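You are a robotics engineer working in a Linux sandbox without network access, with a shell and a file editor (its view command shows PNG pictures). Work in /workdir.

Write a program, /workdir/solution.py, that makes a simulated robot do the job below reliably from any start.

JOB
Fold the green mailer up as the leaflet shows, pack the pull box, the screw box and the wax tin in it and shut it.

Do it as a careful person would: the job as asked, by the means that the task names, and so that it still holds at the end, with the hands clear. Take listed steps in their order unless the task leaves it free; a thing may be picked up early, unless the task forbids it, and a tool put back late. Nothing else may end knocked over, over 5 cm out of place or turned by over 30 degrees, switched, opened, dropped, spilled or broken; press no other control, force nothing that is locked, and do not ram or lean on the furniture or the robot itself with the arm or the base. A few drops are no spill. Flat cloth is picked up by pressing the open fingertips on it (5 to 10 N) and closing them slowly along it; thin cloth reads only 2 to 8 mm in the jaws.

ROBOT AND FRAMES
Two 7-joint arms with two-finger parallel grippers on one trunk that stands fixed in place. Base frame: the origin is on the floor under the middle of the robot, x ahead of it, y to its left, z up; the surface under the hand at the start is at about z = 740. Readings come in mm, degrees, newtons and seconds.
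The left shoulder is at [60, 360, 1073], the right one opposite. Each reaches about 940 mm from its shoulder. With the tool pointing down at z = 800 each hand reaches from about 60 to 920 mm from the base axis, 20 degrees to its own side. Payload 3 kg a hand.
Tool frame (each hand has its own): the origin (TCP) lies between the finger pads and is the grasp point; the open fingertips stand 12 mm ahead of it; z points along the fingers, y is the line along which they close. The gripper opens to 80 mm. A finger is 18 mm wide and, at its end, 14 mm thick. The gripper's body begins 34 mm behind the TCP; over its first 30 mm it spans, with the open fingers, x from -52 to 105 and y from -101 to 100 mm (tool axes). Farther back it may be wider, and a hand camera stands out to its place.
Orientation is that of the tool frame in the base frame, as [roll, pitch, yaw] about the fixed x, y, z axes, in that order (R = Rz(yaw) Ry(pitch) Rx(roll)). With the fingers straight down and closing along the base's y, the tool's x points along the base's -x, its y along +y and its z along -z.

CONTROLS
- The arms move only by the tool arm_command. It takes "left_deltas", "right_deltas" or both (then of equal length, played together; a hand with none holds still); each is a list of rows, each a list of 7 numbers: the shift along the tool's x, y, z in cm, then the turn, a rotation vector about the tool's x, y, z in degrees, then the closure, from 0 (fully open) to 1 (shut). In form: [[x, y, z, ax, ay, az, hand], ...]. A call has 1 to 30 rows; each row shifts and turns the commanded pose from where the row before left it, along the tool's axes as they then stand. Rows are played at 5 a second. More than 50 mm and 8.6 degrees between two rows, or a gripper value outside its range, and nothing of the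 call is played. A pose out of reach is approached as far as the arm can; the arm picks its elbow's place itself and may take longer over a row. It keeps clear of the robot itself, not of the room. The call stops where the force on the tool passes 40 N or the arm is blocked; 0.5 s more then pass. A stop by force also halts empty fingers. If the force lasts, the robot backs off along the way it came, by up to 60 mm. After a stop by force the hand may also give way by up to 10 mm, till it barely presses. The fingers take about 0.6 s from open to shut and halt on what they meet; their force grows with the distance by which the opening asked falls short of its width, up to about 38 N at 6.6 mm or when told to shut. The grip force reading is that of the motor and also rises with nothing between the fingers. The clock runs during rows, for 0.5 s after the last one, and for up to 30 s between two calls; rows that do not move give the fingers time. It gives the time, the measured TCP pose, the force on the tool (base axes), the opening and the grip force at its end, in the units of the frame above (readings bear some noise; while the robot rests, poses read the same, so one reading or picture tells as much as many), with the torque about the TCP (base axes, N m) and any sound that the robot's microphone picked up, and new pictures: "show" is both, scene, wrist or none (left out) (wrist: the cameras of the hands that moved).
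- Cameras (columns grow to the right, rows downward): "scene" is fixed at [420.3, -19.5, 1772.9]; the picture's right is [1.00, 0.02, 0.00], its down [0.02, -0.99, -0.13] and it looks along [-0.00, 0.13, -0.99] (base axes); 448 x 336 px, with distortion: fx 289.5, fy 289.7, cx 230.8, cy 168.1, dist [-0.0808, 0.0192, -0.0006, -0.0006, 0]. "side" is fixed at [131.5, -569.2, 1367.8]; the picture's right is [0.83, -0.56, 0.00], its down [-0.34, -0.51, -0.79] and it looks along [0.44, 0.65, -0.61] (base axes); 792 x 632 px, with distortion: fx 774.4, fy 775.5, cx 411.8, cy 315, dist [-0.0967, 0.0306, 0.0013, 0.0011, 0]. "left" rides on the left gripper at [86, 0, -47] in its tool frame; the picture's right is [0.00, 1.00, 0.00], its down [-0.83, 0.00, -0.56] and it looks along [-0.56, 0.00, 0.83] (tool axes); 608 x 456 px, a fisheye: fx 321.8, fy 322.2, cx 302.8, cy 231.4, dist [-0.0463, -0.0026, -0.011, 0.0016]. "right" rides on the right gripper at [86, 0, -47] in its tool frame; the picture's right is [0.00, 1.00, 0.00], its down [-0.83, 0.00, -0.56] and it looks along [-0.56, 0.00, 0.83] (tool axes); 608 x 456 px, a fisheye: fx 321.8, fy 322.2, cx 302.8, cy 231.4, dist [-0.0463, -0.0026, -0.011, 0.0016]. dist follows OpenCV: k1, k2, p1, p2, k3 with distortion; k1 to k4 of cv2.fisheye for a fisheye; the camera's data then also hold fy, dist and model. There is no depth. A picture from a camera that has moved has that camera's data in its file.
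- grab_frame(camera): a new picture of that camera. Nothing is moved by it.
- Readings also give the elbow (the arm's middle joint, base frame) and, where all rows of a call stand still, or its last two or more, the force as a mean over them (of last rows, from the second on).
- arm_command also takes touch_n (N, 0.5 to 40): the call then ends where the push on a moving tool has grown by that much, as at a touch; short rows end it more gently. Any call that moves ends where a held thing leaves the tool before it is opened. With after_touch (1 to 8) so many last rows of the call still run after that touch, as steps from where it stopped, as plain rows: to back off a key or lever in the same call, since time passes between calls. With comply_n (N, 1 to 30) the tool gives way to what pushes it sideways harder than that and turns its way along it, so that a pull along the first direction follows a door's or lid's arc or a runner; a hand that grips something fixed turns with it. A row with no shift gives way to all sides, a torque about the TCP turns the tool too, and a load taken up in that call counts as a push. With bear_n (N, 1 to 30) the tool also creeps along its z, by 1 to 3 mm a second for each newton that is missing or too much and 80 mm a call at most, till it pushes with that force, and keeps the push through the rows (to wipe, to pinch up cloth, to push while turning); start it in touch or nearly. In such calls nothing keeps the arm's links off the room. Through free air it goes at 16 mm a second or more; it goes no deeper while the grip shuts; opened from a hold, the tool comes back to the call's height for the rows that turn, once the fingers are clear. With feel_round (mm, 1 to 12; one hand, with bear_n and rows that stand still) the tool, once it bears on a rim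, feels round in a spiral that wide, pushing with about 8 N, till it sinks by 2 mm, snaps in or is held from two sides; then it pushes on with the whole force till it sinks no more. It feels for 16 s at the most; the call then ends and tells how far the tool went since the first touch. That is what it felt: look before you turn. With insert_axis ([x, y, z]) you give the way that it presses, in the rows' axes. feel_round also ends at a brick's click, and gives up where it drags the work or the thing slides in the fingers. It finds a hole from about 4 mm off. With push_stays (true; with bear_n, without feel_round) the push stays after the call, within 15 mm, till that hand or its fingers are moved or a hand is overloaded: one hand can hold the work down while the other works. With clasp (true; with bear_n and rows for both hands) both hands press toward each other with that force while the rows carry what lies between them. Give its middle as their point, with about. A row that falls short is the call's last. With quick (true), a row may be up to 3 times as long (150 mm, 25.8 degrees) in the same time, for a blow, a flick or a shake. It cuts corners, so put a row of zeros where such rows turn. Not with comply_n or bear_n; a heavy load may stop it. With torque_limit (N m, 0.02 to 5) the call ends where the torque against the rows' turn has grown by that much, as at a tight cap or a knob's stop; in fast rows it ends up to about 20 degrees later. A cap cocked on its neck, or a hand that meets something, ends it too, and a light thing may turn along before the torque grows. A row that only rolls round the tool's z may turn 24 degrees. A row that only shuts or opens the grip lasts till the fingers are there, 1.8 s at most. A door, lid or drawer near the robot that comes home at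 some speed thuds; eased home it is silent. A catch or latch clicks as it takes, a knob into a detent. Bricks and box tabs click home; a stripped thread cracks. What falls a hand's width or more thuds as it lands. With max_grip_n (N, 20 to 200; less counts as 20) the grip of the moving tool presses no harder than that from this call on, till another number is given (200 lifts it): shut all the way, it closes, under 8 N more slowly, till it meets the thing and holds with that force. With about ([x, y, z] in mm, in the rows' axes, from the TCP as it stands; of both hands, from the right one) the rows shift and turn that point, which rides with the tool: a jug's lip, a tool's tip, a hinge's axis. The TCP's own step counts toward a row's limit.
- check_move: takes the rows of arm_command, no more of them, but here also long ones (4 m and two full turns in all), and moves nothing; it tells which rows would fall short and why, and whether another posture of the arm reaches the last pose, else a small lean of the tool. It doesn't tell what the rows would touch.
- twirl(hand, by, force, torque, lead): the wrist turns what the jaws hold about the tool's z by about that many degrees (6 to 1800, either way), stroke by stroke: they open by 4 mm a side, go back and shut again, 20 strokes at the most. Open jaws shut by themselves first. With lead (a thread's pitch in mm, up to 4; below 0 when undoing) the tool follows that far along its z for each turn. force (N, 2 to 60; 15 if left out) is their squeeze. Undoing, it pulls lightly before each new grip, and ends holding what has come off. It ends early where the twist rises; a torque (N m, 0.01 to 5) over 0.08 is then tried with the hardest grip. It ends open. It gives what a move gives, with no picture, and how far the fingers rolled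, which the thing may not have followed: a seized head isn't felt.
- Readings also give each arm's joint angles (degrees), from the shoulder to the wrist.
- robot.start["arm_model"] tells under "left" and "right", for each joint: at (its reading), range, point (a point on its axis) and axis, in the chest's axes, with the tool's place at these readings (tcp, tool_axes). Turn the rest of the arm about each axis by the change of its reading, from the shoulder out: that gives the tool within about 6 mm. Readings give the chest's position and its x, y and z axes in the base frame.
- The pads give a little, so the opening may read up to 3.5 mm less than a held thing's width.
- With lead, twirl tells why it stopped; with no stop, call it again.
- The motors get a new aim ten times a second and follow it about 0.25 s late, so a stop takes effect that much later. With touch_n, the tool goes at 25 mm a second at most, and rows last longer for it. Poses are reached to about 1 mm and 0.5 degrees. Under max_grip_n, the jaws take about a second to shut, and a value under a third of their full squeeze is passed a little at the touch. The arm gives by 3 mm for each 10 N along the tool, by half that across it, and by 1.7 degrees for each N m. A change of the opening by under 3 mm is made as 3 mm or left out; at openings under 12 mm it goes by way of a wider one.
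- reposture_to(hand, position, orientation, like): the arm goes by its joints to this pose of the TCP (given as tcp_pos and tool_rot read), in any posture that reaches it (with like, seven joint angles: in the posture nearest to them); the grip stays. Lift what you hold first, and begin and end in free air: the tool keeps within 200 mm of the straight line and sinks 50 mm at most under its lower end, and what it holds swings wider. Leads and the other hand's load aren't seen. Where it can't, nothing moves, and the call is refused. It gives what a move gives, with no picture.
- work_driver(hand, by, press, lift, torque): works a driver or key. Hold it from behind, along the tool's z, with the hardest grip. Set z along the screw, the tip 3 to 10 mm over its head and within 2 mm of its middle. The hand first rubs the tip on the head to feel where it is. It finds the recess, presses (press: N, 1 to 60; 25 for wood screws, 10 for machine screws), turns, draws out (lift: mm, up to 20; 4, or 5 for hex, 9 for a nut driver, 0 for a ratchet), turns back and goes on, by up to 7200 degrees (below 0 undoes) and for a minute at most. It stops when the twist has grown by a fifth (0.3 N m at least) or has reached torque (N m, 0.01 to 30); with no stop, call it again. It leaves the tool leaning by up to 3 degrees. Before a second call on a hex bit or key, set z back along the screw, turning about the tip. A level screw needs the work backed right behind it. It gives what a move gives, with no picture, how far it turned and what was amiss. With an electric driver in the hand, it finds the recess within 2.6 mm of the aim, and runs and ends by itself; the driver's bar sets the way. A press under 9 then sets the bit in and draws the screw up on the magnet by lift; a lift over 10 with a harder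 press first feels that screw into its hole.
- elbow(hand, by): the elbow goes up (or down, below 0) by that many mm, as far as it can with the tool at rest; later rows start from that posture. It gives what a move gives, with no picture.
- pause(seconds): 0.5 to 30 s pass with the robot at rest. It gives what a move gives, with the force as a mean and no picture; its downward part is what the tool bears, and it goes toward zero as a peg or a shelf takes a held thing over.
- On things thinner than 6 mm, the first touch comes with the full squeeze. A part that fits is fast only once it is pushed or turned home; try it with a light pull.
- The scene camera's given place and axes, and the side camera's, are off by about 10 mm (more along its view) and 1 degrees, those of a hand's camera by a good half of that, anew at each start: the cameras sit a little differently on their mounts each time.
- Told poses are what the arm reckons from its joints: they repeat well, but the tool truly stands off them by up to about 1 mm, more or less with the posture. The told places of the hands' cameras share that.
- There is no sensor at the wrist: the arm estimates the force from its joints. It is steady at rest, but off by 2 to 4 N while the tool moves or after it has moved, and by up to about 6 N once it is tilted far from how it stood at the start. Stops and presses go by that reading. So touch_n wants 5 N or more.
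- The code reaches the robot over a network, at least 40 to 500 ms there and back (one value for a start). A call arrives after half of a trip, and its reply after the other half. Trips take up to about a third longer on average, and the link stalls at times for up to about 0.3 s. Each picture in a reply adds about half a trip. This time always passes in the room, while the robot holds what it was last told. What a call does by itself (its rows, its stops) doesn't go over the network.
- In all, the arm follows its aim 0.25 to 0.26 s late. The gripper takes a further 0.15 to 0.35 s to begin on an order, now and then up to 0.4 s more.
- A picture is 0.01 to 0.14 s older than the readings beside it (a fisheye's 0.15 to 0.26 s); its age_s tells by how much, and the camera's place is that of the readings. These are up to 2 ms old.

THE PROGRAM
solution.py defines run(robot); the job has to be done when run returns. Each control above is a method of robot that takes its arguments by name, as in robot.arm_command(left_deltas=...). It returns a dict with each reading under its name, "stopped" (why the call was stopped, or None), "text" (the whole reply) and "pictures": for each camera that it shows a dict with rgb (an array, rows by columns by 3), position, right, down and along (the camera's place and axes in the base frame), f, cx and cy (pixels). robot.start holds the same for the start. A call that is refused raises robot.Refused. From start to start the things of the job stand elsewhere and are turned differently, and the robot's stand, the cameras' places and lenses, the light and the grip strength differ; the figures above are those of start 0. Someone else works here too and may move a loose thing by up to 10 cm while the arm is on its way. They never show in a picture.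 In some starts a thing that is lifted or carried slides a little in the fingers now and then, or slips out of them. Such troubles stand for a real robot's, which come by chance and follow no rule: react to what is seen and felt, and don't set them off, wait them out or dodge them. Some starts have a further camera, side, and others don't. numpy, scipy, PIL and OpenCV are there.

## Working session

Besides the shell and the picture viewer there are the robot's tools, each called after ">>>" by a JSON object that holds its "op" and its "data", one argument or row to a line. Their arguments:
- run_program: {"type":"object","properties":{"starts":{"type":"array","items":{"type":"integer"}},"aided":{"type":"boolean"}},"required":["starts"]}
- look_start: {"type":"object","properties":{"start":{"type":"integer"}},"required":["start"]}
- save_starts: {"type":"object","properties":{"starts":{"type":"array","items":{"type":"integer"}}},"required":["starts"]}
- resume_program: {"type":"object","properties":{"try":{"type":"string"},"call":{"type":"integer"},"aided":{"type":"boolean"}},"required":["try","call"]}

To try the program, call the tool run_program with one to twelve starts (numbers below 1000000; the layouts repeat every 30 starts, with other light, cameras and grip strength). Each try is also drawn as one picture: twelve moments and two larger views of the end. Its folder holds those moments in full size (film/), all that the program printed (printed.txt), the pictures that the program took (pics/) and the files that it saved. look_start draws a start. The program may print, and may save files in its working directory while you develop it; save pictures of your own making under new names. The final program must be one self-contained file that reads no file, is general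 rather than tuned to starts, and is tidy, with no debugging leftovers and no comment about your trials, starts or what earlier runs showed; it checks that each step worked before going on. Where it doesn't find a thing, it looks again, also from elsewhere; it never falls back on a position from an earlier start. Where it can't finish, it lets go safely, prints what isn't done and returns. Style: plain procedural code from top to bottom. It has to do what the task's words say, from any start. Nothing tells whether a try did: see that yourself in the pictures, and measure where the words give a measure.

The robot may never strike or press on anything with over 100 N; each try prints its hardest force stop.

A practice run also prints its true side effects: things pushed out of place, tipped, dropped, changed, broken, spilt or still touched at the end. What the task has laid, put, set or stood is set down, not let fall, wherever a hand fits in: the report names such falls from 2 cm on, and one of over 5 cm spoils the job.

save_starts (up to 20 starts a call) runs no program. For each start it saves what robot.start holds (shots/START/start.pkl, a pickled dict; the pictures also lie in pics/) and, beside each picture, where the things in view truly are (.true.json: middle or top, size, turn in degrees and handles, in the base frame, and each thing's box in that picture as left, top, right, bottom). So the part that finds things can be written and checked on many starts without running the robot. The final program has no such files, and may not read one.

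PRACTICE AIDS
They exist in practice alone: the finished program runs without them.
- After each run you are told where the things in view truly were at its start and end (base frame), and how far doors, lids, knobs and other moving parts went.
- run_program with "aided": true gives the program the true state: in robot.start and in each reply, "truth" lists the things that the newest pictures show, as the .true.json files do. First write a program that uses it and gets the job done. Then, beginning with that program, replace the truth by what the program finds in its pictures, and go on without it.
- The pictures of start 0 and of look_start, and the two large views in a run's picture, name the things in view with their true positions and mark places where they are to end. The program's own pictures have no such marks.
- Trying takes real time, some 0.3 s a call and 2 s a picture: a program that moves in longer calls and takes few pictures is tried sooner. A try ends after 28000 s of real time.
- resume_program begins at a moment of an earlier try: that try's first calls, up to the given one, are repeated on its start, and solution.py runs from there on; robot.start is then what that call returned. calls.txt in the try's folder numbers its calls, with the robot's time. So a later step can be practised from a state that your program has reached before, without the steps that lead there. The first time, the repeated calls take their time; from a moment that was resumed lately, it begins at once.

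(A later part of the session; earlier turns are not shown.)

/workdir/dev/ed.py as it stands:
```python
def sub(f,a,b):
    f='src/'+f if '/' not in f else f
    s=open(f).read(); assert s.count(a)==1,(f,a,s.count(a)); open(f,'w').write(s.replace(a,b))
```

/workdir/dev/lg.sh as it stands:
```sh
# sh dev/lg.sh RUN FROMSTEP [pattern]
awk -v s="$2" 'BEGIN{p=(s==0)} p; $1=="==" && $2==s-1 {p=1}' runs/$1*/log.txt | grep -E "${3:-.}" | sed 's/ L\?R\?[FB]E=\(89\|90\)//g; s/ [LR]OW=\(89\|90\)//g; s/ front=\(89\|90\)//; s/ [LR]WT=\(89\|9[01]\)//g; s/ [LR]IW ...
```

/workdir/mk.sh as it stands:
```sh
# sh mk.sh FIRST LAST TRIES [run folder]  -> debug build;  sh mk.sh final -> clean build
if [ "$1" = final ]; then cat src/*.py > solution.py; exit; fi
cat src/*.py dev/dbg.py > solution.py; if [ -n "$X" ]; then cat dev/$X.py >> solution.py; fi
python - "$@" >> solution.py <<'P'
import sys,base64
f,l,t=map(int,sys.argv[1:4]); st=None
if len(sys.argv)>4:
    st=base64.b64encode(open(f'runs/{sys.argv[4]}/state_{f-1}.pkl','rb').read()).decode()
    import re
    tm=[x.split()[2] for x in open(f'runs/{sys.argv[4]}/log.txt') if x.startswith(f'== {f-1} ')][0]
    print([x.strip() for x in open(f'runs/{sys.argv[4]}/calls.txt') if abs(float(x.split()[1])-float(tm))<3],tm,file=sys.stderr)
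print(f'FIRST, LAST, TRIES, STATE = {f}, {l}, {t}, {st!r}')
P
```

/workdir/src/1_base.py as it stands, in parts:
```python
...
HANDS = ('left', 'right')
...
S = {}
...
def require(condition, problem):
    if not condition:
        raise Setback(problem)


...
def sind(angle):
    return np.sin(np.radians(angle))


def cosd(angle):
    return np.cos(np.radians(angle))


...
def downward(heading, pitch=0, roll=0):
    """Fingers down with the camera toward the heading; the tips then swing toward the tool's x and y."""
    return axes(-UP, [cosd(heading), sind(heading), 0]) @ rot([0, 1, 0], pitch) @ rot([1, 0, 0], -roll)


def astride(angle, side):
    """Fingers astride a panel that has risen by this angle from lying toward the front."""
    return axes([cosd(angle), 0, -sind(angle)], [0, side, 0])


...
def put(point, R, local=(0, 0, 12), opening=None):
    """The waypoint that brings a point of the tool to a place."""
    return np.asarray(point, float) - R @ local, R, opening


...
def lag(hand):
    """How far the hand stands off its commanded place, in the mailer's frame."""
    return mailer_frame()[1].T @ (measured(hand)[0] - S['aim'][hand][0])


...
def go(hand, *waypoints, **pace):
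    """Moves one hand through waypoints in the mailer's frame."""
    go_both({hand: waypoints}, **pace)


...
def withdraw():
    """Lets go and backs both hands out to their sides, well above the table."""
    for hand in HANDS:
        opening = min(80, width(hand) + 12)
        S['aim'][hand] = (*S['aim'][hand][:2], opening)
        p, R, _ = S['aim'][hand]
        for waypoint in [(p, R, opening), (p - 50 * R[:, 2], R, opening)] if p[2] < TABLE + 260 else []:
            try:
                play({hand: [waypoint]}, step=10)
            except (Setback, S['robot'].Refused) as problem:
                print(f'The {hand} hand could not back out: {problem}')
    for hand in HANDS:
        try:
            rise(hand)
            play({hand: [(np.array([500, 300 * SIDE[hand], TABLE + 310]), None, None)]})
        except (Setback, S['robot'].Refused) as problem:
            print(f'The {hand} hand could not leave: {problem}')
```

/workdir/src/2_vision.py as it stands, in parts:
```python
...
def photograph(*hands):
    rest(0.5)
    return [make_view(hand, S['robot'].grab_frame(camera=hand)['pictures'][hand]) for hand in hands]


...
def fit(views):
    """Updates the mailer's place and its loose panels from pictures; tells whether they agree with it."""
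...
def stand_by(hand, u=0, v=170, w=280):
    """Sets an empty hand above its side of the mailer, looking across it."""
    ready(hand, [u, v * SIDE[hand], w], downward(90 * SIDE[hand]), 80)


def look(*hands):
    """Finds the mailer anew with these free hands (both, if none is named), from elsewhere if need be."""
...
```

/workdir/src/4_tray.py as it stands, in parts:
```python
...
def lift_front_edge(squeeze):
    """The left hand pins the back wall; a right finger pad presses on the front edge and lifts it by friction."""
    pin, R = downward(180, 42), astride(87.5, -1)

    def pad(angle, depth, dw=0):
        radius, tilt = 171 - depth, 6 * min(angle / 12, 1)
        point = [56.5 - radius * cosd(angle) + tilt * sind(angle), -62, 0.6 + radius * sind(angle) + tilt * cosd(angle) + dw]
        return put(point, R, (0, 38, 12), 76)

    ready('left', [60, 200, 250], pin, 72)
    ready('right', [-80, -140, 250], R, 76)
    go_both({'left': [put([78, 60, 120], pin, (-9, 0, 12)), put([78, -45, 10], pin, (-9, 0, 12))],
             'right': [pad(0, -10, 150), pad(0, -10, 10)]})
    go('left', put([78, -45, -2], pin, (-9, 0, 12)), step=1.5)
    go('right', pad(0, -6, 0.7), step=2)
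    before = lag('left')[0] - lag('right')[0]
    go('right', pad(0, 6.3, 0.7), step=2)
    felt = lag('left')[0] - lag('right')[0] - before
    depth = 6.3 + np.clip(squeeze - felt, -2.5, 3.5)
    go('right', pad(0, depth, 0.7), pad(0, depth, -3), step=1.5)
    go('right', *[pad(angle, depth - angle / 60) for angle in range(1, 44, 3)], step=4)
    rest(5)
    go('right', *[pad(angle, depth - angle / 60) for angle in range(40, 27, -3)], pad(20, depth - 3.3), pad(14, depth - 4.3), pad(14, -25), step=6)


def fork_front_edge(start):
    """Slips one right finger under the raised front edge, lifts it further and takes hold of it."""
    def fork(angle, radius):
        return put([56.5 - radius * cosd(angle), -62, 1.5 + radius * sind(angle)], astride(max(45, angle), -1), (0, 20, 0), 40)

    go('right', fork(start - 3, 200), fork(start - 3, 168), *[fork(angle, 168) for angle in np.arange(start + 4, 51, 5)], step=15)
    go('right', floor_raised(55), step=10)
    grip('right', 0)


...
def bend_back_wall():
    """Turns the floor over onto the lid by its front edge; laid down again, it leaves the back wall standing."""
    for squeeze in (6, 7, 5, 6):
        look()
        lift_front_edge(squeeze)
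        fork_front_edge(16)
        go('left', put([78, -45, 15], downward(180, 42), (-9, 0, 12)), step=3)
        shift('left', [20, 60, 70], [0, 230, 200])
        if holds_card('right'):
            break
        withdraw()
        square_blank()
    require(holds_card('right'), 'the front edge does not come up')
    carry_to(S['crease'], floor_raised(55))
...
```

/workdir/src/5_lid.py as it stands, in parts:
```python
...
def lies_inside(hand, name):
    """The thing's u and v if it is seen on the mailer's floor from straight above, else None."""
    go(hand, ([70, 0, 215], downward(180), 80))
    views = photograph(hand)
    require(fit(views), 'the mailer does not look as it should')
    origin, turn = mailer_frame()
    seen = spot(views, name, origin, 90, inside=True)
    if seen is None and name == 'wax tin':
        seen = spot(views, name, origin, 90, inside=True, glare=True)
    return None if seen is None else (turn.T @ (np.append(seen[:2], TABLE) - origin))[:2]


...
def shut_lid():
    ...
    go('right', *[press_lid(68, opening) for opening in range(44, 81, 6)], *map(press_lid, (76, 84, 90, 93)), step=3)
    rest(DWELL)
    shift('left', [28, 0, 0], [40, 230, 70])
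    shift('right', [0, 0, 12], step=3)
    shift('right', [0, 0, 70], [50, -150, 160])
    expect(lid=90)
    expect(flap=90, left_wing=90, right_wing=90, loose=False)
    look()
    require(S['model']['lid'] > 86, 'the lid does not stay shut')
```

```bash
cd /workdir; cat > /tmp/e.py <<'P'
import sys; sys.path.insert(0,'dev')
from ed import sub
sub('4_tray.py','''    go('right', pad(0, -6, 0.7), step=2)
    before = lag('left')[0] - lag('right')[0]
    go('right', pad(0, 6.3, 0.7), step=2)
    felt = lag('left')[0] - lag('right')[0] - before
    depth = 6.3 + np.clip(squeeze - felt, -2.5, 3.5)
    go('right', pad(0, depth, 0.7), pad(0, depth, -3), step=1.5)
''','''    go('right', pad(0, -8, -1.8), pad(0, -4, -1.8), step=1.5)
    before = lag('left')[0] - lag('right')[0]
    go('right', pad(0, 6.3, -1.8), step=1.5)
    felt = lag('left')[0] - lag('right')[0] - before
    depth = 6.3 + np.clip(squeeze - felt, -2.5, 3.5)
    go('right', pad(0, depth, -1.8), step=1.5)
''')
sub('4_tray.py','''def fork_front_edge(start):
    """Slips one right finger under the raised front edge, lifts it further and takes hold of it."""
    def fork(angle, radius):
        return put([56.5 - radius * cosd(angle), -62, 1.5 + radius * sind(angle)], astride(max(45, angle), -1), (0, 20, 0), 40)

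    go('right', fork(start - 3, 200), fork(start - 3, 168), *[fork(angle, 168) for angle in np.arange(start + 4, 51, 5)], step=15)
''','''def fork_front_edge():
    """Slips one right finger under the raised front edge, lifts it further and takes hold of it."""
    def fork(angle, radius=159):
        opening = 76 if angle < 30 else 40
        point = [56.5 - radius * cosd(angle), -62, 1.5 + radius * sind(angle)]
        return put(point, astride(np.interp(angle, [5, 20], [55, 47]), -1), (0, opening / 2, 12), opening)

    go('right', fork(12, 205), fork(3, 190), fork(3.4), *map(fork, range(8, 51, 4)), step=10)
''')
sub('4_tray.py','fork_front_edge(16)','fork_front_edge()')
sub('5_lid.py','go(hand, ([70, 0, 215], downward(180), 80))','go(hand, ([55, 0, 215], downward(180), 80))')
sub('5_lid.py','''    look()
    require(S['model']['lid'] > 86, 'the lid does not stay shut')''','''    for hand in HANDS:
        stand_by(hand, 0, 260, 180)
    require(fit(photograph(*HANDS)) and S['model']['lid'] > 81, 'the lid does not stay shut')''')
P
python /tmp/e.py; sh mk.sh 3 3 1 044_start0
```

```text
['113 180.7 s reposture_to', '114 182.0 s arm_command', '115 183.1 s pause', '116 183.1 s grab_frame', '117 183.2 s grab_frame'] 183.1
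```

>>> {"op": "resume_program", "data": {
  "try": "044_start0",
  "call": 117,
  "aided": true
}}

```text
start 0: the program ran to its end; ended at 318 s after 56 calls; force stops 0; side effects: none; picture: runs/058_start0/film.png
truly, at the start (base frame, mm): green mailer middle [371.0, 56.0, 741.0], turned -104.0 degrees; pull box middle [474.0, 386.0, 753.0], turned -145.0 degrees; green mailer inside top [375.0, 56.0, 743.0], turned -104.0 degrees; screw box middle [386.0, -200.0, 748.0], turned -69.0 degrees; wax tin middle [499.0, -234.0, 749.0], turned -90.0 degrees; green mailer left inner wall middle [416.0, 239.0, 741.0], turned to 0.0 degrees (shut 90.0, open 0.0); green mailer left back ear middle [481.0, 148.0, 741.0], turned to 0.0 degrees (shut 90.0, open 0.0); green mailer left wall top middle [408.0, 208.0, 741.0], turned to 0.0 degrees (shut 90.0, open 0.0); green mailer left outer wall middle [400.0, 176.0, 741.0], turned to -0.0 degrees (shut 90.0, open 0.0); green mailer left lid wing middle [562.0, 116.0, 741.0], turned to 0.0 degrees (shut 90.0, open 0.0); green mailer left front ear middle [316.0, 188.0, 741.0], turned to -0.0 degrees (shut 90.0, open 0.0); green mailer back wall middle [455.0, 36.0, 741.0], turned to -0.0 degrees (shut 90.0, open 0.0); green mailer lid middle [537.0, 16.0, 741.0], turned to -0.0 degrees (shut 90.0, open 0.0); green mailer right lid wing middle [513.0, -85.0, 741.0], turned to 0.0 degrees (shut 90.0, open 0.0); green mailer front wall middle [288.0, 77.0, 741.0], turned to 0.0 degrees (shut 90.0, open 0.0); green mailer tuck flap middle [615.0, -3.0, 741.0], turned to -0.0 degrees (shut 90.0, open 0.0)
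truly, at the end (base frame, mm): green mailer middle [453.0, -3.0, 741.0], turned -90.0 degrees; pull box middle [479.0, 440.0, 753.0], turned 180.0 degrees; green mailer inside top [457.0, -3.0, 743.0], turned -90.0 degrees; screw box middle [622.0, -440.0, 748.0], turned -90.0 degrees; wax tin middle [500.0, -440.0, 749.0], turned -88.0 degrees; green mailer right lid wing middle [551.0, -106.0, 849.0], turned to 0.2 degrees (shut 90.0, open 0.0); green mailer left lid wing middle [551.0, 101.0, 849.0], turned to 0.2 degrees (shut 90.0, open 0.0); green mailer tuck flap middle [579.0, -2.0, 923.0], turned to 0.7 degrees (shut 90.0, open 0.0); green mailer lid middle [551.0, -3.0, 848.0], turned to -0.0 degrees (shut 90.0, open 0.0); green mailer right back ear middle [520.0, -117.0, 768.0], turned to 0.1 degrees (shut 90.0, open 0.0); green mailer left back ear middle [520.0, 112.0, 768.0], turned to 0.1 degrees (shut 90.0, open 0.0); green mailer right front ear middle [376.0, -117.0, 760.0], turned to 0.0 degrees (shut 90.0, open 0.0); green mailer left front ear middle [376.0, 112.0, 760.0], turned to -0.5 degrees (shut 90.0, open 0.0); green mailer right wall top middle [453.0, -158.0, 742.0], turned to 0.0 degrees (shut 90.0, open 0.0); green mailer left inner wall middle [453.0, 186.0, 742.0], turned to 0.0 degrees (shut 90.0, open 0.0); green mailer left wall top middle [453.0, 153.0, 742.0], turned to 0.1 degrees (shut 90.0, open 0.0)
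truly, parts that move: green mailer left inner wall turns from 90 (shut) to 0 (open) degrees: 0 at the start, 0 to 0 on the way, 0 at the end; green mailer left back ear turns from 90 (shut) to 0 (open) degrees: 0 at the start, 0 to 0.1 on the way, 0.1 at the end; green mailer left wall top turns from 90 (shut) to 0 (open) degrees: 0 at the start, 0 to 0.1 on the way, 0.1 at the end; green mailer left outer wall turns from 90 (shut) to 0 (open) degrees: -0 at the start, -2 to 2.4 on the way, 0.1 at the end; green mailer left lid wing turns from 90 (shut) to 0 (open) degrees: 0 at the start, 0 to 0.2 on the way, 0.2 at the end; green mailer left front ear turns from 90 (shut) to 0 (open) degrees: -0 at the start, -0.5 to -0 on the way, -0.5 at the end; green mailer back wall turns from 90 (shut) to 0 (open) degrees: -0 at the start, -0 to 137.6 on the way, 69 at the end; green mailer lid turns from 90 (shut) to 0 (open) degrees: -0 at the start, -0 to 7.7 on the way, -0 at the end
ok
```

```bash
cd /workdir; sh dev/lg.sh 058 0 | cut -c1-150 | head -40
```

```text
  fit v101 q=1.03 (436.2,-0.0,-0.8)  | (436,0,742,-1,t0) 
  196 lift_front_edge:754 l(79.1,-45.0,25.2) w72.0 F1 r(-87.0,-61.7,24.5) w76.0 F3 (436,0,742,-1,t0) 
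  198 lift_front_edge:756 l(79.5,-44.7,17.0) w71.9 F11 r(-87.0,-62.0,24.8) w76.0 F2 (437,0,742,-1,t0) 
  201 lift_front_edge:757 l(79.6,-44.8,17.1) w71.9 F11 r(-82.2,-61.1,13.8) w76.5 F7 (437,0,742,-1,t0) 
  203 lift_front_edge:759 l(81.6,-45.0,17.3) w72.0 F8 r(-73.7,-61.8,13.6) w77.2 F12 (439,0,741,-1,t0) 
  204 lift_front_edge:762 l(81.7,-45.0,17.3) w72.0 F7 r(-73.3,-61.7,13.5) w77.4 F15 (440,0,741,-1,t0) 
  210 lift_front_edge:763 l(82.9,-44.4,17.5) w72.0 F9 r(-47.5,-62.2,98.1) w76.8 F9 (450,0,767,0,t27) front=7 back=26
  213 lift_front_edge:763 l(83.1,-44.5,17.5) w72.0 F9 r(-23.4,-62.1,130.4) w77.0 F8 (457,0,778,0,t40) front=7 back=40
  219 lift_front_edge:764 l(83.1,-44.5,17.5) w72.0 F9 r(-23.0,-62.1,130.9) w76.9 F7 (458,0,778,0,t40) front=7 back=40
  224 lift_front_edge:765 l(82.3,-44.9,17.3) w72.0 F9 r(-94.8,-62.4,68.3) w76.0 F3 (445,-1,756,0,t15) back=15 ROW=2
  231 fork_front_edge:775 l(81.8,-45.0,17.5) w72.0 F9 r(-58.5,-62.6,126.5) w40.1 F3 (455,-1,777,0,t38) front=3 back=38 ROW=2
  232 fork_front_edge:775 l(81.8,-45.0,17.6) w72.0 F9 r(-43.4,-62.3,142.3) w40.1 F3 (460,-1,782,0,t45) front=3 back=45 ROW=2
  233 fork_front_edge:776 l(81.9,-45.0,17.6) w72.0 F10 r(-38.6,-61.9,136.9) w40.3 F4 (460,-1,782,0,t45) front=4 back=45
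  234 fork_front_edge:777 l(81.9,-45.0,17.6) w72.0 F9 r(-37.9,-62.2,137.0) w2.6 F4 (465,-1,786,0,t52) front=4 back=51
  236 bend_back_wall:797 l(79.0,-44.8,30.2) w72.0 F2 r(-38.0,-62.1,137.3) w2.6 F3 (468,-1,789,-1,t49) front=6 back=45 lid=4
  239 bend_back_wall:798 l(80.4,184.6,230.4) w72.0 F2 r(-37.9,-62.1,137.3) w2.6 F3 (468,-1,789,-1,t49) front=6 back=44
  240 carry_to:788 l(109.1,183.4,230.2) w72.0 F2 r(-37.8,-62.1,136.5) w2.6 F4 (444,-1,790,0,t46) front=8 back=41
  241 bend_back_wall:806 r(-37.7,-61.7,136.6) w2.6 F4 (444,0,790,0,t46) front=8 back=40
  244 bend_back_wall:806 r(-37.9,-61.7,136.6) w2.6 F4 (444,0,790,0,t46) front=8 back=40
  245 bend_back_wall:806 r(-37.8,-61.7,136.6) w2.6 F4 (444,0,790,0,t46) front=8 back=40
  247 bend_back_wall:807 l(180.0,46.2,24.9) w66.0 F3 r(-37.8,-61.8,136.9) w2.6 F4 (444,0,791,0,t46) front=8 back=40 lid=6
  250 bend_back_wall:808 l(179.5,46.4,17.1) w66.1 F12 r(-37.6,-61.7,136.6) w2.6 F5 (444,0,790,0,t46) front=8 back=38 lid=8
  252 bend_back_wall:809 l(179.9,46.4,17.0) w66.0 F11 r(100.4,-60.8,168.4) w2.6 F16 (489,0,798,1,t95) front=11 back=96
  254 bend_back_wall:810 l(180.1,47.6,28.1) w66.0 F5 r(100.9,-60.7,168.3) w2.6 F16 (488,0,798,1,t96) front=10 back=96 LOW=2
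  258 bend_back_wall:811 r(101.6,-59.7,168.1) w2.6 F15 (488,0,798,2,t97) front=8 back=97 LOW=-2
  259 bend_back_wall:814 r(114.8,-59.3,165.2) w2.6 F16 (493,0,797,1,t102) front=8 back=102 LOW=-2
  259 bend_back_wall:814 r(129.8,-60.3,160.5) w2.6 F18 (498,0,796,1,t107) front=8 back=107 LOW=-2
  260 bend_back_wall:814 r(140.9,-61.3,148.4) w2.6 F7 (494,-1,791,0,t120) back=119
  261 bend_back_wall:814 r(153.1,-61.5,140.2) w2.6 F4 (497,-1,788,0,t125) back=125
  262 bend_back_wall:814 r(161.9,-61.3,133.2) w2.6 F3 (501,-1,785,0,t130) front=-3 back=130
  262 bend_back_wall:814 r(170.2,-61.5,125.5) w2.6 F3 (505,-1,782,0,t135) front=-7 back=135
  263 bend_back_wall:814 r(178.8,-61.6,118.7) w2.8 F6 (508,-1,780,0,t140) front=-8 back=138 lid=2 ROW=-2
  284 bend_back_wall:815 r(179.1,-61.5,118.5) w2.8 F7 (508,-1,780,0,t140) front=-8 back=138 lid=2 ROW=-2
  288 bend_back_wall:816 r(-38.3,-62.3,137.6) w2.6 F3 (438,-2,787,0,t53) front=2 back=68
  289 carry_to:788 r(-38.2,-61.5,137.6) w2.6 F3 (469,-1,787,0,t53) front=2 back=68
  291 bend_back_wall:818 r(-85.8,-61.7,45.9) w2.8 F4 (445,-1,742,0,t0) front=52 back=68
  292 carry_to:788 r(-85.8,-62.2,45.7) w2.6 F4 (455,-2,741,0,t0) front=52 back=68
  296 bend_back_wall:820 r(-84.7,-62.4,48.1) w2.6 F8 (453,-3,742,0,t0) front=56 back=69
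  298 bend_back_wall:822 r(-84.8,-62.3,48.2) w43.8 F2 (453,-3,741,0,t0) front=42 back=69
  302 bend_back_wall:823 r(-113.7,-61.9,145.3) w43.8 F2 (453,-3,741,0,t0) front=42 back=69
```

```bash
cd /workdir; sh mk.sh 0 13 3
```

```text
(no output)
```

>>> {"op": "run_program", "data": {
  "starts": [1,15,7,22],
  "aided": true
}}

```text
start 1: the program ran to its end; ended at 1103 s after 488 calls; force stops 0; side effects: none; picture: runs/059_start1/film.png
truly, at the start (base frame, mm): green mailer middle [431.0, 91.0, 741.0], turned -60.0 degrees; pull box middle [583.0, 342.0, 753.0], turned 145.0 degrees; green mailer inside top [435.0, 93.0, 743.0], turned -60.0 degrees; screw box middle [496.0, -276.0, 748.0], turned -105.0 degrees; wax tin middle [602.0, -302.0, 749.0], turned -73.0 degrees; green mailer left lid wing middle [529.0, 266.0, 741.0], turned to 0.0 degrees (shut 90.0, open 0.0); green mailer left back ear middle [448.0, 232.0, 741.0], turned to 0.0 degrees (shut 90.0, open 0.0); green mailer back wall middle [506.0, 134.0, 741.0], turned to -0.0 degrees (shut 90.0, open 0.0); green mailer lid middle [579.0, 175.0, 741.0], turned to -0.0 degrees (shut 90.0, open 0.0); green mailer left outer wall middle [370.0, 197.0, 741.0], turned to -0.0 degrees (shut 90.0, open 0.0); green mailer left wall top middle [354.0, 226.0, 741.0], turned to 0.0 degrees (shut 90.0, open 0.0); green mailer tuck flap middle [649.0, 216.0, 741.0], turned to -0.0 degrees (shut 90.0, open 0.0); green mailer left inner wall middle [338.0, 254.0, 741.0], turned to 0.0 degrees (shut 90.0, open 0.0); green mailer right lid wing middle [632.0, 86.0, 741.0], turned to 0.0 degrees (shut 90.0, open 0.0); green mailer right back ear middle [562.0, 33.0, 741.0],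 turned to 0.0 degrees (shut 90.0, open 0.0); green mailer left front ear middle [301.0, 148.0, 741.0], turned to -0.0 degrees (shut 90.0, open 0.0)
truly, at the end (base frame, mm): green mailer middle [470.0, 1.0, 741.0], turned -89.0 degrees; pull box middle [500.0, 2.0, 756.0], turned 90.0 degrees; green mailer inside top [474.0, 1.0, 743.0], turned -89.0 degrees; screw box middle [457.0, -26.0, 751.0], turned -91.0 degrees; wax tin middle [451.0, 32.0, 752.0], turned -102.0 degrees; green mailer right wall top middle [471.0, -89.0, 800.0], turned to 93.3 degrees (shut 90.0, open 0.0); green mailer left wall top middle [469.0, 91.0, 800.0], turned to 91.3 degrees (shut 90.0, open 0.0); green mailer right outer wall middle [471.0, -93.0, 771.0], turned to 89.5 degrees (shut 90.0, open 0.0); green mailer left outer wall middle [469.0, 94.0, 771.0], turned to 89.5 degrees (shut 90.0, open 0.0); green mailer right lid wing middle [472.0, -82.0, 776.0], turned to 89.0 degrees (shut 90.0, open 0.0); green mailer right inner wall middle [471.0, -86.0, 771.0], turned to 86.0 degrees (shut 90.0, open 0.0); green mailer right front ear middle [439.0, -90.0, 770.0], turned to 89.5 degrees (shut 90.0, open 0.0); green mailer right back ear middle [502.0, -89.0, 769.0], turned to 89.5 degrees (shut 90.0, open 0.0); green mailer left lid wing middle [470.0, 83.0, 777.0], turned to 89.0 degrees (shut 90.0, open 0.0); green mailer left inner wall middle [470.0, 87.0, 771.0], turned to 88.0 degrees (shut 90.0, open 0.0); green mailer left back ear middle [500.0, 91.0, 769.0], turned to 89.5 degrees (shut 90.0, open 0.0)
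truly, parts that move: green mailer left lid wing turns from 90 (shut) to 0 (open) degrees: 0 at the start, 0 to 147.7 on the way, 89 at the end; green mailer left back ear turns from 90 (shut) to 0 (open) degrees: 0 at the start, 0 to 133.8 on the way, 89.5 at the end; green mailer back wall turns from 90 (shut) to 0 (open) degrees: -0 at the start, -0 to 137.2 on the way, 91.1 at the end; green mailer lid turns from 90 (shut) to 0 (open) degrees: -0 at the start, -108.4 to 91.3 on the way, 91.3 at the end; green mailer left outer wall turns from 90 (shut) to 0 (open) degrees: -0 at the start, -2 to 90.5 on the way, 89.5 at the end; green mailer left wall top turns from 90 (shut) to 0 (open) degrees: 0 at the start, 0 to 98.2 on the way, 91.3 at the end; green mailer tuck flap turns from 90 (shut) to 0 (open) degrees: -0 at the start, -0 to 109.2 on the way, 88.3 at the end; green mailer left inner wall turns from 90 (shut) to 0 (open) degrees: 0 at the start, 0 to 99.8 on the way, 88 at the end
Could not pack the screw box: the fingers missed the screw box
ok

start 15: the program ran to its end; ended at 246 s after 134 calls; force stops 3, the hardest at 40 N; side effects: none; picture: runs/059_start15/film.png
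truly, at the start (base frame, mm): green mailer middle [433.0, 64.0, 741.0], turned 179.0 degrees; pull box middle [490.0, 308.0, 753.0], turned -169.0 degrees; green mailer inside top [433.0, 60.0, 743.0], turned 179.0 degrees; screw box middle [407.0, -323.0, 748.0], turned -111.0 degrees; wax tin middle [493.0, -275.0, 749.0], turned -98.0 degrees; green mailer left lid wing middle [532.0, -110.0, 741.0], turned to 0.0 degrees (shut 90.0, open 0.0); green mailer tuck flap middle [427.0, -187.0, 741.0], turned to -0.0 degrees (shut 90.0, open 0.0); green mailer left front ear middle [549.0, 146.0, 741.0], turned to -0.0 degrees (shut 90.0, open 0.0); green mailer lid middle [429.0, -107.0, 741.0], turned to -0.0 degrees (shut 90.0, open 0.0); green mailer left back ear middle [546.0, -23.0, 741.0], turned to 0.0 degrees (shut 90.0, open 0.0); green mailer front wall middle [435.0, 150.0, 741.0], turned to 0.0 degrees (shut 90.0, open 0.0); green mailer left outer wall middle [556.0, 61.0, 741.0], turned to -0.0 degrees (shut 90.0, open 0.0); green mailer left wall top middle [588.0, 60.0, 741.0], turned to 0.0 degrees (shut 90.0, open 0.0); green mailer left inner wall middle [621.0, 60.0, 741.0], turned to 0.0 degrees (shut 90.0, open 0.0); green mailer back wall middle [431.0, -22.0, 741.0], turned to -0.0 degrees (shut 90.0, open 0.0); green mailer right front ear middle [320.0, 151.0, 741.0], turned to -0.0 degrees (shut 90.0, open 0.0)
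truly, at the end (base frame, mm): green mailer middle [438.0, 6.0, 742.0], turned -97.0 degrees; pull box middle [481.0, 440.0, 753.0], turned 180.0 degrees; green mailer inside top [442.0, 5.0, 743.0], turned -97.0 degrees; screw box middle [620.0, -440.0, 748.0], turned -90.0 degrees; wax tin middle [500.0, -440.0, 749.0], turned -99.0 degrees; green mailer left inner wall middle [461.0, 193.0, 742.0], turned to 0.0 degrees (shut 90.0, open 0.0); green mailer left wall top middle [457.0, 161.0, 742.0], turned to 0.1 degrees (shut 90.0, open 0.0); green mailer right inner wall middle [414.0, -181.0, 742.0], turned to 0.0 degrees (shut 90.0, open 0.0); green mailer right wall top middle [418.0, -149.0, 742.0], turned to 0.0 degrees (shut 90.0, open 0.0); green mailer left outer wall middle [453.0, 128.0, 742.0], turned to 0.0 degrees (shut 90.0, open 0.0); green mailer right back ear middle [507.0, -119.0, 742.0], turned to 0.5 degrees (shut 90.0, open 0.0); green mailer left back ear middle [536.0, 109.0, 742.0], turned to 0.0 degrees (shut 90.0, open 0.0); green mailer right outer wall middle [422.0, -116.0, 742.0], turned to 0.0 degrees (shut 90.0, open 0.0); green mailer right lid wing middle [595.0, -118.0, 742.0], turned to 0.0 degrees (shut 90.0, open 0.0); green mailer left front ear middle [368.0, 130.0, 742.0], turned to 0.1 degrees (shut 90.0, open 0.0); green mailer left lid wing middle [621.0, 87.0, 742.0], turned to 0.0 degrees (shut 90.0, open 0.0)
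truly, parts that move: green mailer left lid wing turns from 90 (shut) to 0 (open) degrees: 0 at the start, 0 to 0 on the way, 0 at the end; green mailer tuck flap turns from 90 (shut) to 0 (open) degrees: -0 at the start, -0 to -0 on the way, 0 at the end; green mailer left front ear turns from 90 (shut) to 0 (open) degrees: -0 at the start, -0 to 1.2 on the way, 0.1 at the end; green mailer lid turns from 90 (shut) to 0 (open) degrees: -0 at the start, -0 to -0 on the way, 0 at the end; green mailer left back ear turns from 90 (shut) to 0 (open) degrees: 0 at the start, 0 to 0 on the way, 0 at the end; green mailer front wall turns from 90 (shut) to 0 (open) degrees: 0 at the start, 0 to 0 on the way, 0 at the end; green mailer left outer wall turns from 90 (shut) to 0 (open) degrees: -0 at the start, -0 to 0.1 on the way, 0 at the end; green mailer left wall top turns from 90 (shut) to 0 (open) degrees: 0 at the start, 0 to 0.1 on the way, 0.1 at the end
Could not lay it square: stopped in row 23 (right hand): the force on the tool passed its limit at 40 N (the readings are from after the stop); the commanded pose is now the measured one
Could not lay it square: stopped in row 8 (left hand): the force on the tool passed its limit at 40 N (the readings are from after the stop); the commanded pose is now the measured one
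Could not lay it square: stopped in row 27 (right hand): the force on the tool passed its limit at 40 N (the readings are from after the stop); the commanded pose is now the measured one

start 7: the program ran to its end; ended at 1230 s after 518 calls; force stops 0; side effects: none; picture: runs/059_start7/film.png
truly, at the start (base frame, mm): green mailer middle [447.0, 100.0, 741.0], turned -78.0 degrees; pull box middle [538.0, 493.0, 753.0], turned 164.0 degrees; green mailer inside top [451.0, 101.0, 743.0], turned -78.0 degrees; screw box middle [440.0, -199.0, 748.0], turned -87.0 degrees; wax tin middle [578.0, -189.0, 749.0], turned -92.0 degrees; green mailer left inner wall middle [408.0, 284.0, 741.0], turned to 0.0 degrees (shut 90.0, open 0.0); green mailer left wall top middle [415.0, 253.0, 741.0], turned to 0.0 degrees (shut 90.0, open 0.0); green mailer left outer wall middle [422.0, 221.0, 741.0], turned to -0.0 degrees (shut 90.0, open 0.0); green mailer left back ear middle [506.0, 230.0, 741.0], turned to 0.0 degrees (shut 90.0, open 0.0); green mailer left front ear middle [340.0, 195.0, 741.0], turned to -0.0 degrees (shut 90.0, open 0.0); green mailer left lid wing middle [593.0, 237.0, 741.0], turned to 0.0 degrees (shut 90.0, open 0.0); green mailer right inner wall middle [486.0, -84.0, 741.0], turned to 0.0 degrees (shut 90.0, open 0.0); green mailer right wall top middle [479.0, -52.0, 741.0], turned to 0.0 degrees (shut 90.0, open 0.0); green mailer back wall middle [531.0, 118.0, 741.0], turned to -0.0 degrees (shut 90.0, open 0.0); green mailer right outer wall middle [472.0, -20.0, 741.0], turned to -0.0 degrees (shut 90.0, open 0.0); green mailer right back ear middle [554.0, 5.0, 741.0], turned to 0.0 degrees (shut 90.0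, open 0.0)
truly, at the end (base frame, mm): green mailer middle [472.0, 1.0, 741.0], turned -88.0 degrees; pull box middle [501.0, 3.0, 756.0], turned 91.0 degrees; green mailer inside top [476.0, 1.0, 743.0], turned -88.0 degrees; screw box middle [458.0, -26.0, 751.0], turned -90.0 degrees; wax tin middle [452.0, 31.0, 752.0], turned -115.0 degrees; green mailer right wall top middle [474.0, -89.0, 800.0], turned to 92.7 degrees (shut 90.0, open 0.0); green mailer left wall top middle [469.0, 91.0, 801.0], turned to 90.4 degrees (shut 90.0, open 0.0); green mailer right outer wall middle [474.0, -93.0, 771.0], turned to 89.5 degrees (shut 90.0, open 0.0); green mailer left outer wall middle [469.0, 94.0, 771.0], turned to 89.5 degrees (shut 90.0, open 0.0); green mailer right lid wing middle [475.0, -82.0, 776.0], turned to 89.0 degrees (shut 90.0, open 0.0); green mailer right inner wall middle [474.0, -86.0, 771.0], turned to 86.6 degrees (shut 90.0, open 0.0); green mailer right back ear middle [505.0, -88.0, 769.0], turned to 89.5 degrees (shut 90.0, open 0.0); green mailer left lid wing middle [470.0, 83.0, 777.0], turned to 89.0 degrees (shut 90.0, open 0.0); green mailer left inner wall middle [470.0, 87.0, 771.0], turned to 88.9 degrees (shut 90.0, open 0.0); green mailer left back ear middle [501.0, 92.0, 769.0], turned to 89.5 degrees (shut 90.0, open 0.0); green mailer left front ear middle [438.0, 90.0, 770.0], turned to 89.5 degrees (shut 90.0, open 0.0)
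truly, parts that move: green mailer left inner wall turns from 90 (shut) to 0 (open) degrees: 0 at the start, 0 to 112.9 on the way, 88.9 at the end; green mailer left wall top turns from 90 (shut) to 0 (open) degrees: 0 at the start, 0 to 98.2 on the way, 90.4 at the end; green mailer left outer wall turns from 90 (shut) to 0 (open) degrees: -0 at the start, -2 to 90.5 on the way, 89.5 at the end; green mailer left back ear turns from 90 (shut) to 0 (open) degrees: 0 at the start, 0 to 134.7 on the way, 89.5 at the end; green mailer left front ear turns from 90 (shut) to 0 (open) degrees: -0 at the start, -45.1 to 146.3 on the way, 89.5 at the end; green mailer left lid wing turns from 90 (shut) to 0 (open) degrees: 0 at the start, 0 to 147.7 on the way, 89 at the end; green mailer right inner wall turns from 90 (shut) to 0 (open) degrees: 0 at the start, -0.8 to 109.1 on the way, 86.6 at the end; green mailer right wall top turns from 90 (shut) to 0 (open) degrees: 0 at the start, -0.9 to 98.2 on the way, 92.7 at the end
Could not clear the space round it: the fingers missed the wax tin
Could not pack the pull box: stopped in row 8 (left hand): the held thing left the tool; the commanded pose is now the measured one
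ok

start 22: the program ran to its end; ended at 1183 s after 512 calls; force stops 0; side effects: none; picture: runs/059_start22/film.png
truly, at the start (base frame, mm): green mailer middle [372.0, -127.0, 741.0], turned -82.0 degrees; pull box middle [573.0, 185.0, 753.0], turned 116.0 degrees; green mailer inside top [376.0, -127.0, 743.0], turned -82.0 degrees; screw box middle [465.0, -359.0, 748.0], turned -121.0 degrees; wax tin middle [590.0, -409.0, 749.0], turned -86.0 degrees; green mailer right inner wall middle [397.0, -314.0, 741.0], turned to 0.0 degrees (shut 90.0, open 0.0); mailer leaflet middle [864.0, -18.0, 873.0], turned -108.0 degrees; green mailer right wall top middle [393.0, -282.0, 741.0], turned to 0.0 degrees (shut 90.0, open 0.0); green mailer tuck flap middle [621.0, -95.0, 741.0], turned to -0.0 degrees (shut 90.0, open 0.0); green mailer right outer wall middle [388.0, -249.0, 741.0], turned to -0.0 degrees (shut 90.0, open 0.0); green mailer left lid wing middle [529.0, -2.0, 741.0], turned to 0.0 degrees (shut 90.0, open 0.0); green mailer right back ear middle [471.0, -230.0, 741.0], turned to 0.0 degrees (shut 90.0, open 0.0); green mailer lid middle [541.0, -105.0, 741.0], turned to -0.0 degrees (shut 90.0, open 0.0); green mailer right front ear middle [303.0, -252.0, 741.0], turned to -0.0 degrees (shut 90.0, open 0.0); green mailer right lid wing middle [556.0, -208.0, 741.0], turned to 0.0 degrees (shut 90.0, open 0.0); green mailer left back ear middle [441.0, -3.0, 741.0], turned to 0.0 degrees (shut 90.0, open 0.0)
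truly, at the end (base frame, mm): green mailer middle [471.0, 1.0, 741.0], turned -90.0 degrees; pull box middle [502.0, 2.0, 756.0], turned 90.0 degrees; green mailer inside top [475.0, 1.0, 743.0], turned -90.0 degrees; screw box middle [458.0, -23.0, 751.0], turned -91.0 degrees; wax tin middle [453.0, 32.0, 752.0], turned -113.0 degrees; green mailer left lid wing middle [566.0, 84.0, 847.0], turned to 88.9 degrees (shut 90.0, open 0.0); green mailer right lid wing middle [566.0, -81.0, 847.0], turned to 89.1 degrees (shut 90.0, open 0.0); green mailer left wall top middle [471.0, 92.0, 800.0], turned to 91.8 degrees (shut 90.0, open 0.0); green mailer right wall top middle [471.0, -89.0, 800.0], turned to 92.6 degrees (shut 90.0, open 0.0); green mailer left outer wall middle [471.0, 95.0, 771.0], turned to 89.5 degrees (shut 90.0, open 0.0); green mailer right outer wall middle [471.0, -92.0, 771.0], turned to 89.5 degrees (shut 90.0, open 0.0); green mailer left back ear middle [503.0, 91.0, 770.0], turned to 89.5 degrees (shut 90.0, open 0.0); green mailer right back ear middle [503.0, -89.0, 770.0], turned to 89.5 degrees (shut 90.0, open 0.0); green mailer left inner wall middle [471.0, 88.0, 771.0], turned to 87.5 degrees (shut 90.0, open 0.0); green mailer right inner wall middle [471.0, -85.0, 771.0], turned to 86.7 degrees (shut 90.0, open 0.0); green mailer left front ear middle [440.0, 91.0, 770.0], turned to 89.5 degrees (shut 90.0, open 0.0)
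truly, parts that move: green mailer right inner wall turns from 90 (shut) to 0 (open) degrees: 0 at the start, -1.3 to 111.2 on the way, 86.7 at the end; green mailer right wall top turns from 90 (shut) to 0 (open) degrees: 0 at the start, -1.3 to 98.1 on the way, 92.6 at the end; green mailer tuck flap turns from 90 (shut) to 0 (open) degrees: -0 at the start, -2.5 to 108.8 on the way, 59.9 at the end; green mailer right outer wall turns from 90 (shut) to 0 (open) degrees: -0 at the start, -1.7 to 90.4 on the way, 89.5 at the end; green mailer left lid wing turns from 90 (shut) to 0 (open) degrees: 0 at the start, 0 to 149 on the way, 88.9 at the end; green mailer right back ear turns from 90 (shut) to 0 (open) degrees: 0 at the start, -0.4 to 148.2 on the way, 89.5 at the end; green mailer lid turns from 90 (shut) to 0 (open) degrees: -0 at the start, -108.2 to 8.9 on the way, -59.4 at the end; green mailer right front ear turns from 90 (shut) to 0 (open) degrees: -0 at the start, -46 to 146 on the way, 89.5 at the end
Could not clear the space round it: the fingers missed the wax tin
Could not pack the wax tin: the wax tin does not lie clear of the front wall
Could not pack the wax tin: the wax tin is nowhere to be seen
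Could not pack the wax tin: the wax tin is nowhere to be seen
```

```bash
cd /workdir; for r in runs/059*; do echo $r; grep -E "TEXT|Could|==|work" $r/log.txt | cut -c1-200 | tr '\n' ';' | sed 's/;== /|/g'; echo; done
```

```text
runs/059_start1
== 0 55.1;{'work': 450, 'flat': 450, 'crease': 420, 'stand': np.int64(805)}|1 134.9|2 174.0;  TEXT 240.4 the left wrist leant on something, up to 4 N|3 303.4|4 362.9;  TEXT 498.2 heard: click, click|5 521.2;  TEXT 651.8 heard: click, click|6 672.2|7 736.3|8 800.6|9 863.5|10 902.4;Could not pack the screw box: the fingers missed the screw box ['run:1289', 'pack_in_front:1124', 'pick:670', 'require:32']|11 970.5|12 1009.7|13 1103.0;
runs/059_start15
== 0 54.4;{'work': 450, 'flat': np.int64(440), 'crease': np.int64(410), 'stand': np.int64(735)}|1 137.3;  TEXT 161.3 stopped in row 23 (right hand): the force on the tool passed its limit at 40 N (the readings are from after the stop); the commanded pose is now the measured one;Could not lay it square: stopped in row 23 (right hand): the force on the tool passed its limit at 40 N (the readings are from after the stop); the commanded pose is now the measured one ['run:1289', ;  TEXT 195.1 stopped in row 8 (left hand): the force on the tool passed its limit at 40 N (the readings are from after the stop); the commanded pose is now the measured one;Could not lay it square: stopped in row 8 (left hand): the force on the tool passed its limit at 40 N (the readings are from after the stop); the commanded pose is now the measured one ['run:1289', 's;  TEXT 232.8 stopped in row 27 (right hand): the force on the tool passed its limit at 40 N (the readings are from after the stop); the commanded pose is now the measured one;Could not lay it square: stopped in row 27 (right hand): the force on the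 tool passed its limit at 40 N (the readings are from after the stop); the commanded pose is now the measured one ['run:1289', ;
runs/059_start22
== 0 52.5;{'work': 450, 'flat': np.int64(440), 'crease': np.int64(410), 'stand': np.int64(735)};Could not clear the space round it: the fingers missed the wax tin ['run:1289', 'clear_space:710', 'set_aside:695', 'pick:670', 'require:32']|1 172.9|2 212.4|3 348.8|4 411.0;  TEXT 551.9 heard: click, click|5 576.6;  TEXT 714.0 heard: click, click|6 736.5|7 804.5|8 872.0|9 939.5|10 981.8|11 1022.3;Could not pack the wax tin: the wax tin does not lie clear of the front wall ['run:1289', 'pack_in_front:1136', 'require:32'];Could not pack the wax tin: the wax tin is nowhere to be seen ['run:1289', 'pack_in_front:1122', 'set_aside:692', 'search:633'];Could not pack the wax tin: the wax tin is nowhere to be seen ['run:1289', 'pack_in_front:1122', 'set_aside:692', 'search:633'];
runs/059_start7
== 0 59.5;{'work': 450, 'flat': 450, 'crease': 420, 'stand': np.int64(750)};Could not clear the space round it: the fingers missed the wax tin ['run:1289', 'clear_space:710', 'set_aside:695', 'pick:670', 'require:32']|1 156.4|2 191.9;  TEXT 263.1 the left wrist leant on something, up to 12 N;  TEXT 265.0 the left wrist leant on something, up to 11 N|3 330.8|4 394.0;  TEXT 543.6 heard: click, click|5 567.9;  TEXT 706.3 heard: click, click|6 728.4|7 796.3|8 863.9|9 932.3;  TEXT 949.8 stopped in row 8 (left hand): the held thing left the tool; the commanded pose is now the measured one;Could not pack the pull box: stopped in row 8 (left hand): the held thing left the tool; the commanded pose is now the measured one ['run:1289', 'pack_pull_box:1106', 'bring_in:1083', 'go:168', 'go_bo|10 1049.0|11 1090.3|12 1131.3|13 1229.3;
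```

```bash
cd /workdir; sh dev/lg.sh 059_start15 2 | cut -c1-140 | head -24; sh dev/lg.sh 059_start7 3 | grep -B3 -A1 leant | cut -c1-150;  sh dev/lg.sh 059_start1 3 | grep -B2 -A1 leant | cut -c1-150; grep -h "spot" runs/059_start{1,7,22}/log.txt | grep -E "\[(4[4-9].|50.)\.[0-9]? +-?[0-9]{1,2}\.|None" | cut -c1-120
```

```text
  fit v15 q=1.02 (432.7,63.6,-91.1)  | (433,64,741,-91,t0) 
  153 square_blank:724 l(-81.9,161.2,23.7) w0.0 F1 r(81.6,-160.8,23.5) w0.0 F1 (433,64,741,-91,t0) 
  156 square_blank:725 l(-73.0,152.7,12.6) w0.0 F2 r(73.6,-152.6,12.4) w0.0 F2 (433,64,741,-91,t0) 
  TEXT 161.3 stopped in row 23 (right hand): the force on the tool passed its limit at 40 N (the readings are from after the stop); the comm
  161 square_blank:732 l(66.7,188.3,12.6) w0.0 F2 r(-78.6,-117.1,12.4) w0.0 F3 (432,38,742,-52,t0) 
Could not lay it square: stopped in row 23 (right hand): the force on the tool passed its limit at 40 N (the readings are from after the sto
  162 withdraw:212 l(66.6,188.5,12.7) w12.1 F1 r(-78.6,-117.4,12.5) w0.0 F2 (436,33,742,-52,t0) 
  164 withdraw:212 l(66.2,188.4,62.8) w12.1 F1 r(-78.6,-117.2,12.5) w0.0 F1 (436,33,742,-52,t0) 
  165 withdraw:212 l(66.2,188.4,62.7) w12.1 F1 r(-78.6,-117.3,12.5) w12.1 F1 (432,38,742,-52,t0) 
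  167 withdraw:212 l(66.3,188.4,62.7) w12.1 F2 r(-78.4,-117.8,61.8) w12.1 F1 (432,38,742,-52,t0) 
  169 withdraw:217 r(-78.5,-117.5,62.0) w12.1 F2 (432,38,742,-52,t0) 
  170 withdraw:218 r(-78.5,-117.7,62.0) w12.1 F2 (432,38,742,-52,t0) 
  fit v17 q=1.00 (430.9,38.5,-51.5)  | (432,38,742,-52,t0) 
  193 square_blank:724 l(-82.3,160.9,23.2) w0.0 F3 r(82.2,-161.6,24.5) w0.0 F1 (432,38,742,-52,t0) 
  TEXT 195.1 stopped in row 8 (left hand): the force on the tool passed its limit at 40 N (the readings are from after the stop); the comman
  195 square_blank:725 l(-82.2,160.7,12.5) w0.0 F4 r(81.3,-160.7,12.1) w0.0 F2 (432,38,742,-52,t0) 
Could not lay it square: stopped in row 8 (left hand): the force on the tool passed its limit at 40 N (the readings are from after the stop)
  196 withdraw:212 l(-82.2,160.5,12.5) w12.1 F2 r(81.3,-160.7,12.2) w0.0 F1 (432,38,742,-52,t0) 
  198 withdraw:212 l(-82.1,160.4,61.7) w12.1 F2 r(81.4,-160.6,12.2) w0.0 F1 (432,38,742,-52,t0) 
  199 withdraw:212 l(-81.9,160.4,61.6) w12.1 F1 r(81.4,-160.6,12.2) w12.1 F1 (432,38,742,-52,t0) 
  201 withdraw:212 l(-81.9,160.4,61.6) w12.1 F2 r(81.4,-160.6,62.5) w12.1 F1 (432,38,742,-52,t0) 
  203 withdraw:217 r(81.7,-160.7,62.4) w12.1 F2 (432,38,742,-52,t0) 
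  204 withdraw:218 r(81.5,-160.6,62.4) w12.1 F2 (432,38,742,-52,t0) 
  fit v19 q=1.01 (430.9,38.4,-51.5)  | (432,38,742,-52,t0) 
  255 bend_back_wall:806 r(-36.9,-62.2,136.7) w2.7 F3 (454,0,791,0,t47) front=7 back=40
  258 bend_back_wall:807 l(179.7,46.5,25.0) w65.9 F6 r(-37.0,-61.9,136.8) w2.7 F4 (454,0,792,0,t46) front=7 back=40 lid=6
  260 bend_back_wall:808 l(179.8,46.4,17.8) w65.9 F11 r(-36.8,-61.9,136.5) w2.7 F5 (455,0,791,0,t46) front=7 back=38 lid=8
  TEXT 263.1 the left wrist leant on something, up to 12 N
  263 bend_back_wall:809 l(181.8,46.4,17.9) w66.5 F4 r(100.9,-61.5,166.8) w2.7 F16 (499,0,798,0,t97) front=9 back=96
  TEXT 265.0 the left wrist leant on something, up to 11 N
  265 bend_back_wall:810 l(180.6,46.3,28.5) w65.9 F6 r(101.6,-61.4,166.6) w2.7 F12 (498,0,798,1,t97) front=8 back=97
  236 bend_back_wall:807 l(180.1,46.8,24.9) w66.0 F3 r(-37.3,-62.0,137.9) w2.7 F2 (455,-1,792,0,t46) front=8 back=39 lid=6
  238 bend_back_wall:808 l(179.7,46.9,17.8) w66.3 F14 r(-37.0,-62.0,137.4) w2.7 F4 (455,-1,792,0,t46) front=7 back=37 lid=9
  TEXT 240.4 the left wrist leant on something, up to 4 N
  240 bend_back_wall:809 l(180.1,46.9,17.8) w66.3 F11 r(100.3,-61.5,167.8) w2.7 F16 (499,-1,798,0,t95) front=12 back=95
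  spot v35 pull box [492.1   3.6  91. ] [0.83] | ([493.0, 3.0, 756.0], 91.0, 0)
  spot v43 screw box [455.  -25.3 271. ] [0.83] | ([455.0, -25.0, 751.0], -90.0, 0)
  spot v47 wax tin None [0.39] | ([451.0, 32.0, 752.0], -102.0, 0)
  spot v47 wax tin [450.6  31.5  94. ] [0.8] | ([451.0, 32.0, 752.0], -102.0, 0)
  spot v44 pull box [493.8   1.9  92. ] [0.84] | ([495.0, 1.0, 756.0], 91.0, 0)
  spot v48 screw box [455.5 -24.9 273. ] [0.8] | ([457.0, -25.0, 751.0], -89.0, 0)
  spot v52 wax tin None [0.32] | ([452.0, 30.0, 752.0], -115.0, 0)
  spot v52 wax tin [452.3  31.3 185. ] [0.73] | ([452.0, 30.0, 752.0], -115.0, 0)
  spot v37 pull box [495.8   2.6  89. ] [0.81] | ([497.0, 2.0, 756.0], 89.0, 0)
  spot v41 screw box [457.7 -23.4 271. ] [0.82] | ([458.0, -23.0, 751.0], -90.0, 0)
  spot v45 wax tin None [0.58] | ([453.0, 32.0, 752.0], -113.0, 0)
  spot v45 wax tin None [0.39] | ([453.0, 32.0, 752.0], -113.0, 0)
  spot v49 wax tin None [0.21, 0.21, 0.47, 0.29] | ([453.0, 32.0, 752.0], -113.0, 0)
  spot v53 wax tin None [0.22, 0.19, 0.61, 0.27] | ([453.0, 32.0, 752.0], -113.0, 0)
  spot v57 wax tin None [0.21, 0.18, 0.48, 0.27] | ([453.0, 32.0, 752.0], -113.0, 0)
  spot v61 wax tin None [0.2, 0.19, 0.49, 0.3] | ([453.0, 32.0, 752.0], -113.0, 0)
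  spot v65 wax tin None [0.22, 0.2, 0.6, 0.27] | ([453.0, 32.0, 752.0], -113.0, 0)
  spot v69 wax tin None [0.22, 0.18, 0.49, 0.25] | ([453.0, 32.0, 752.0], -113.0, 0)
```

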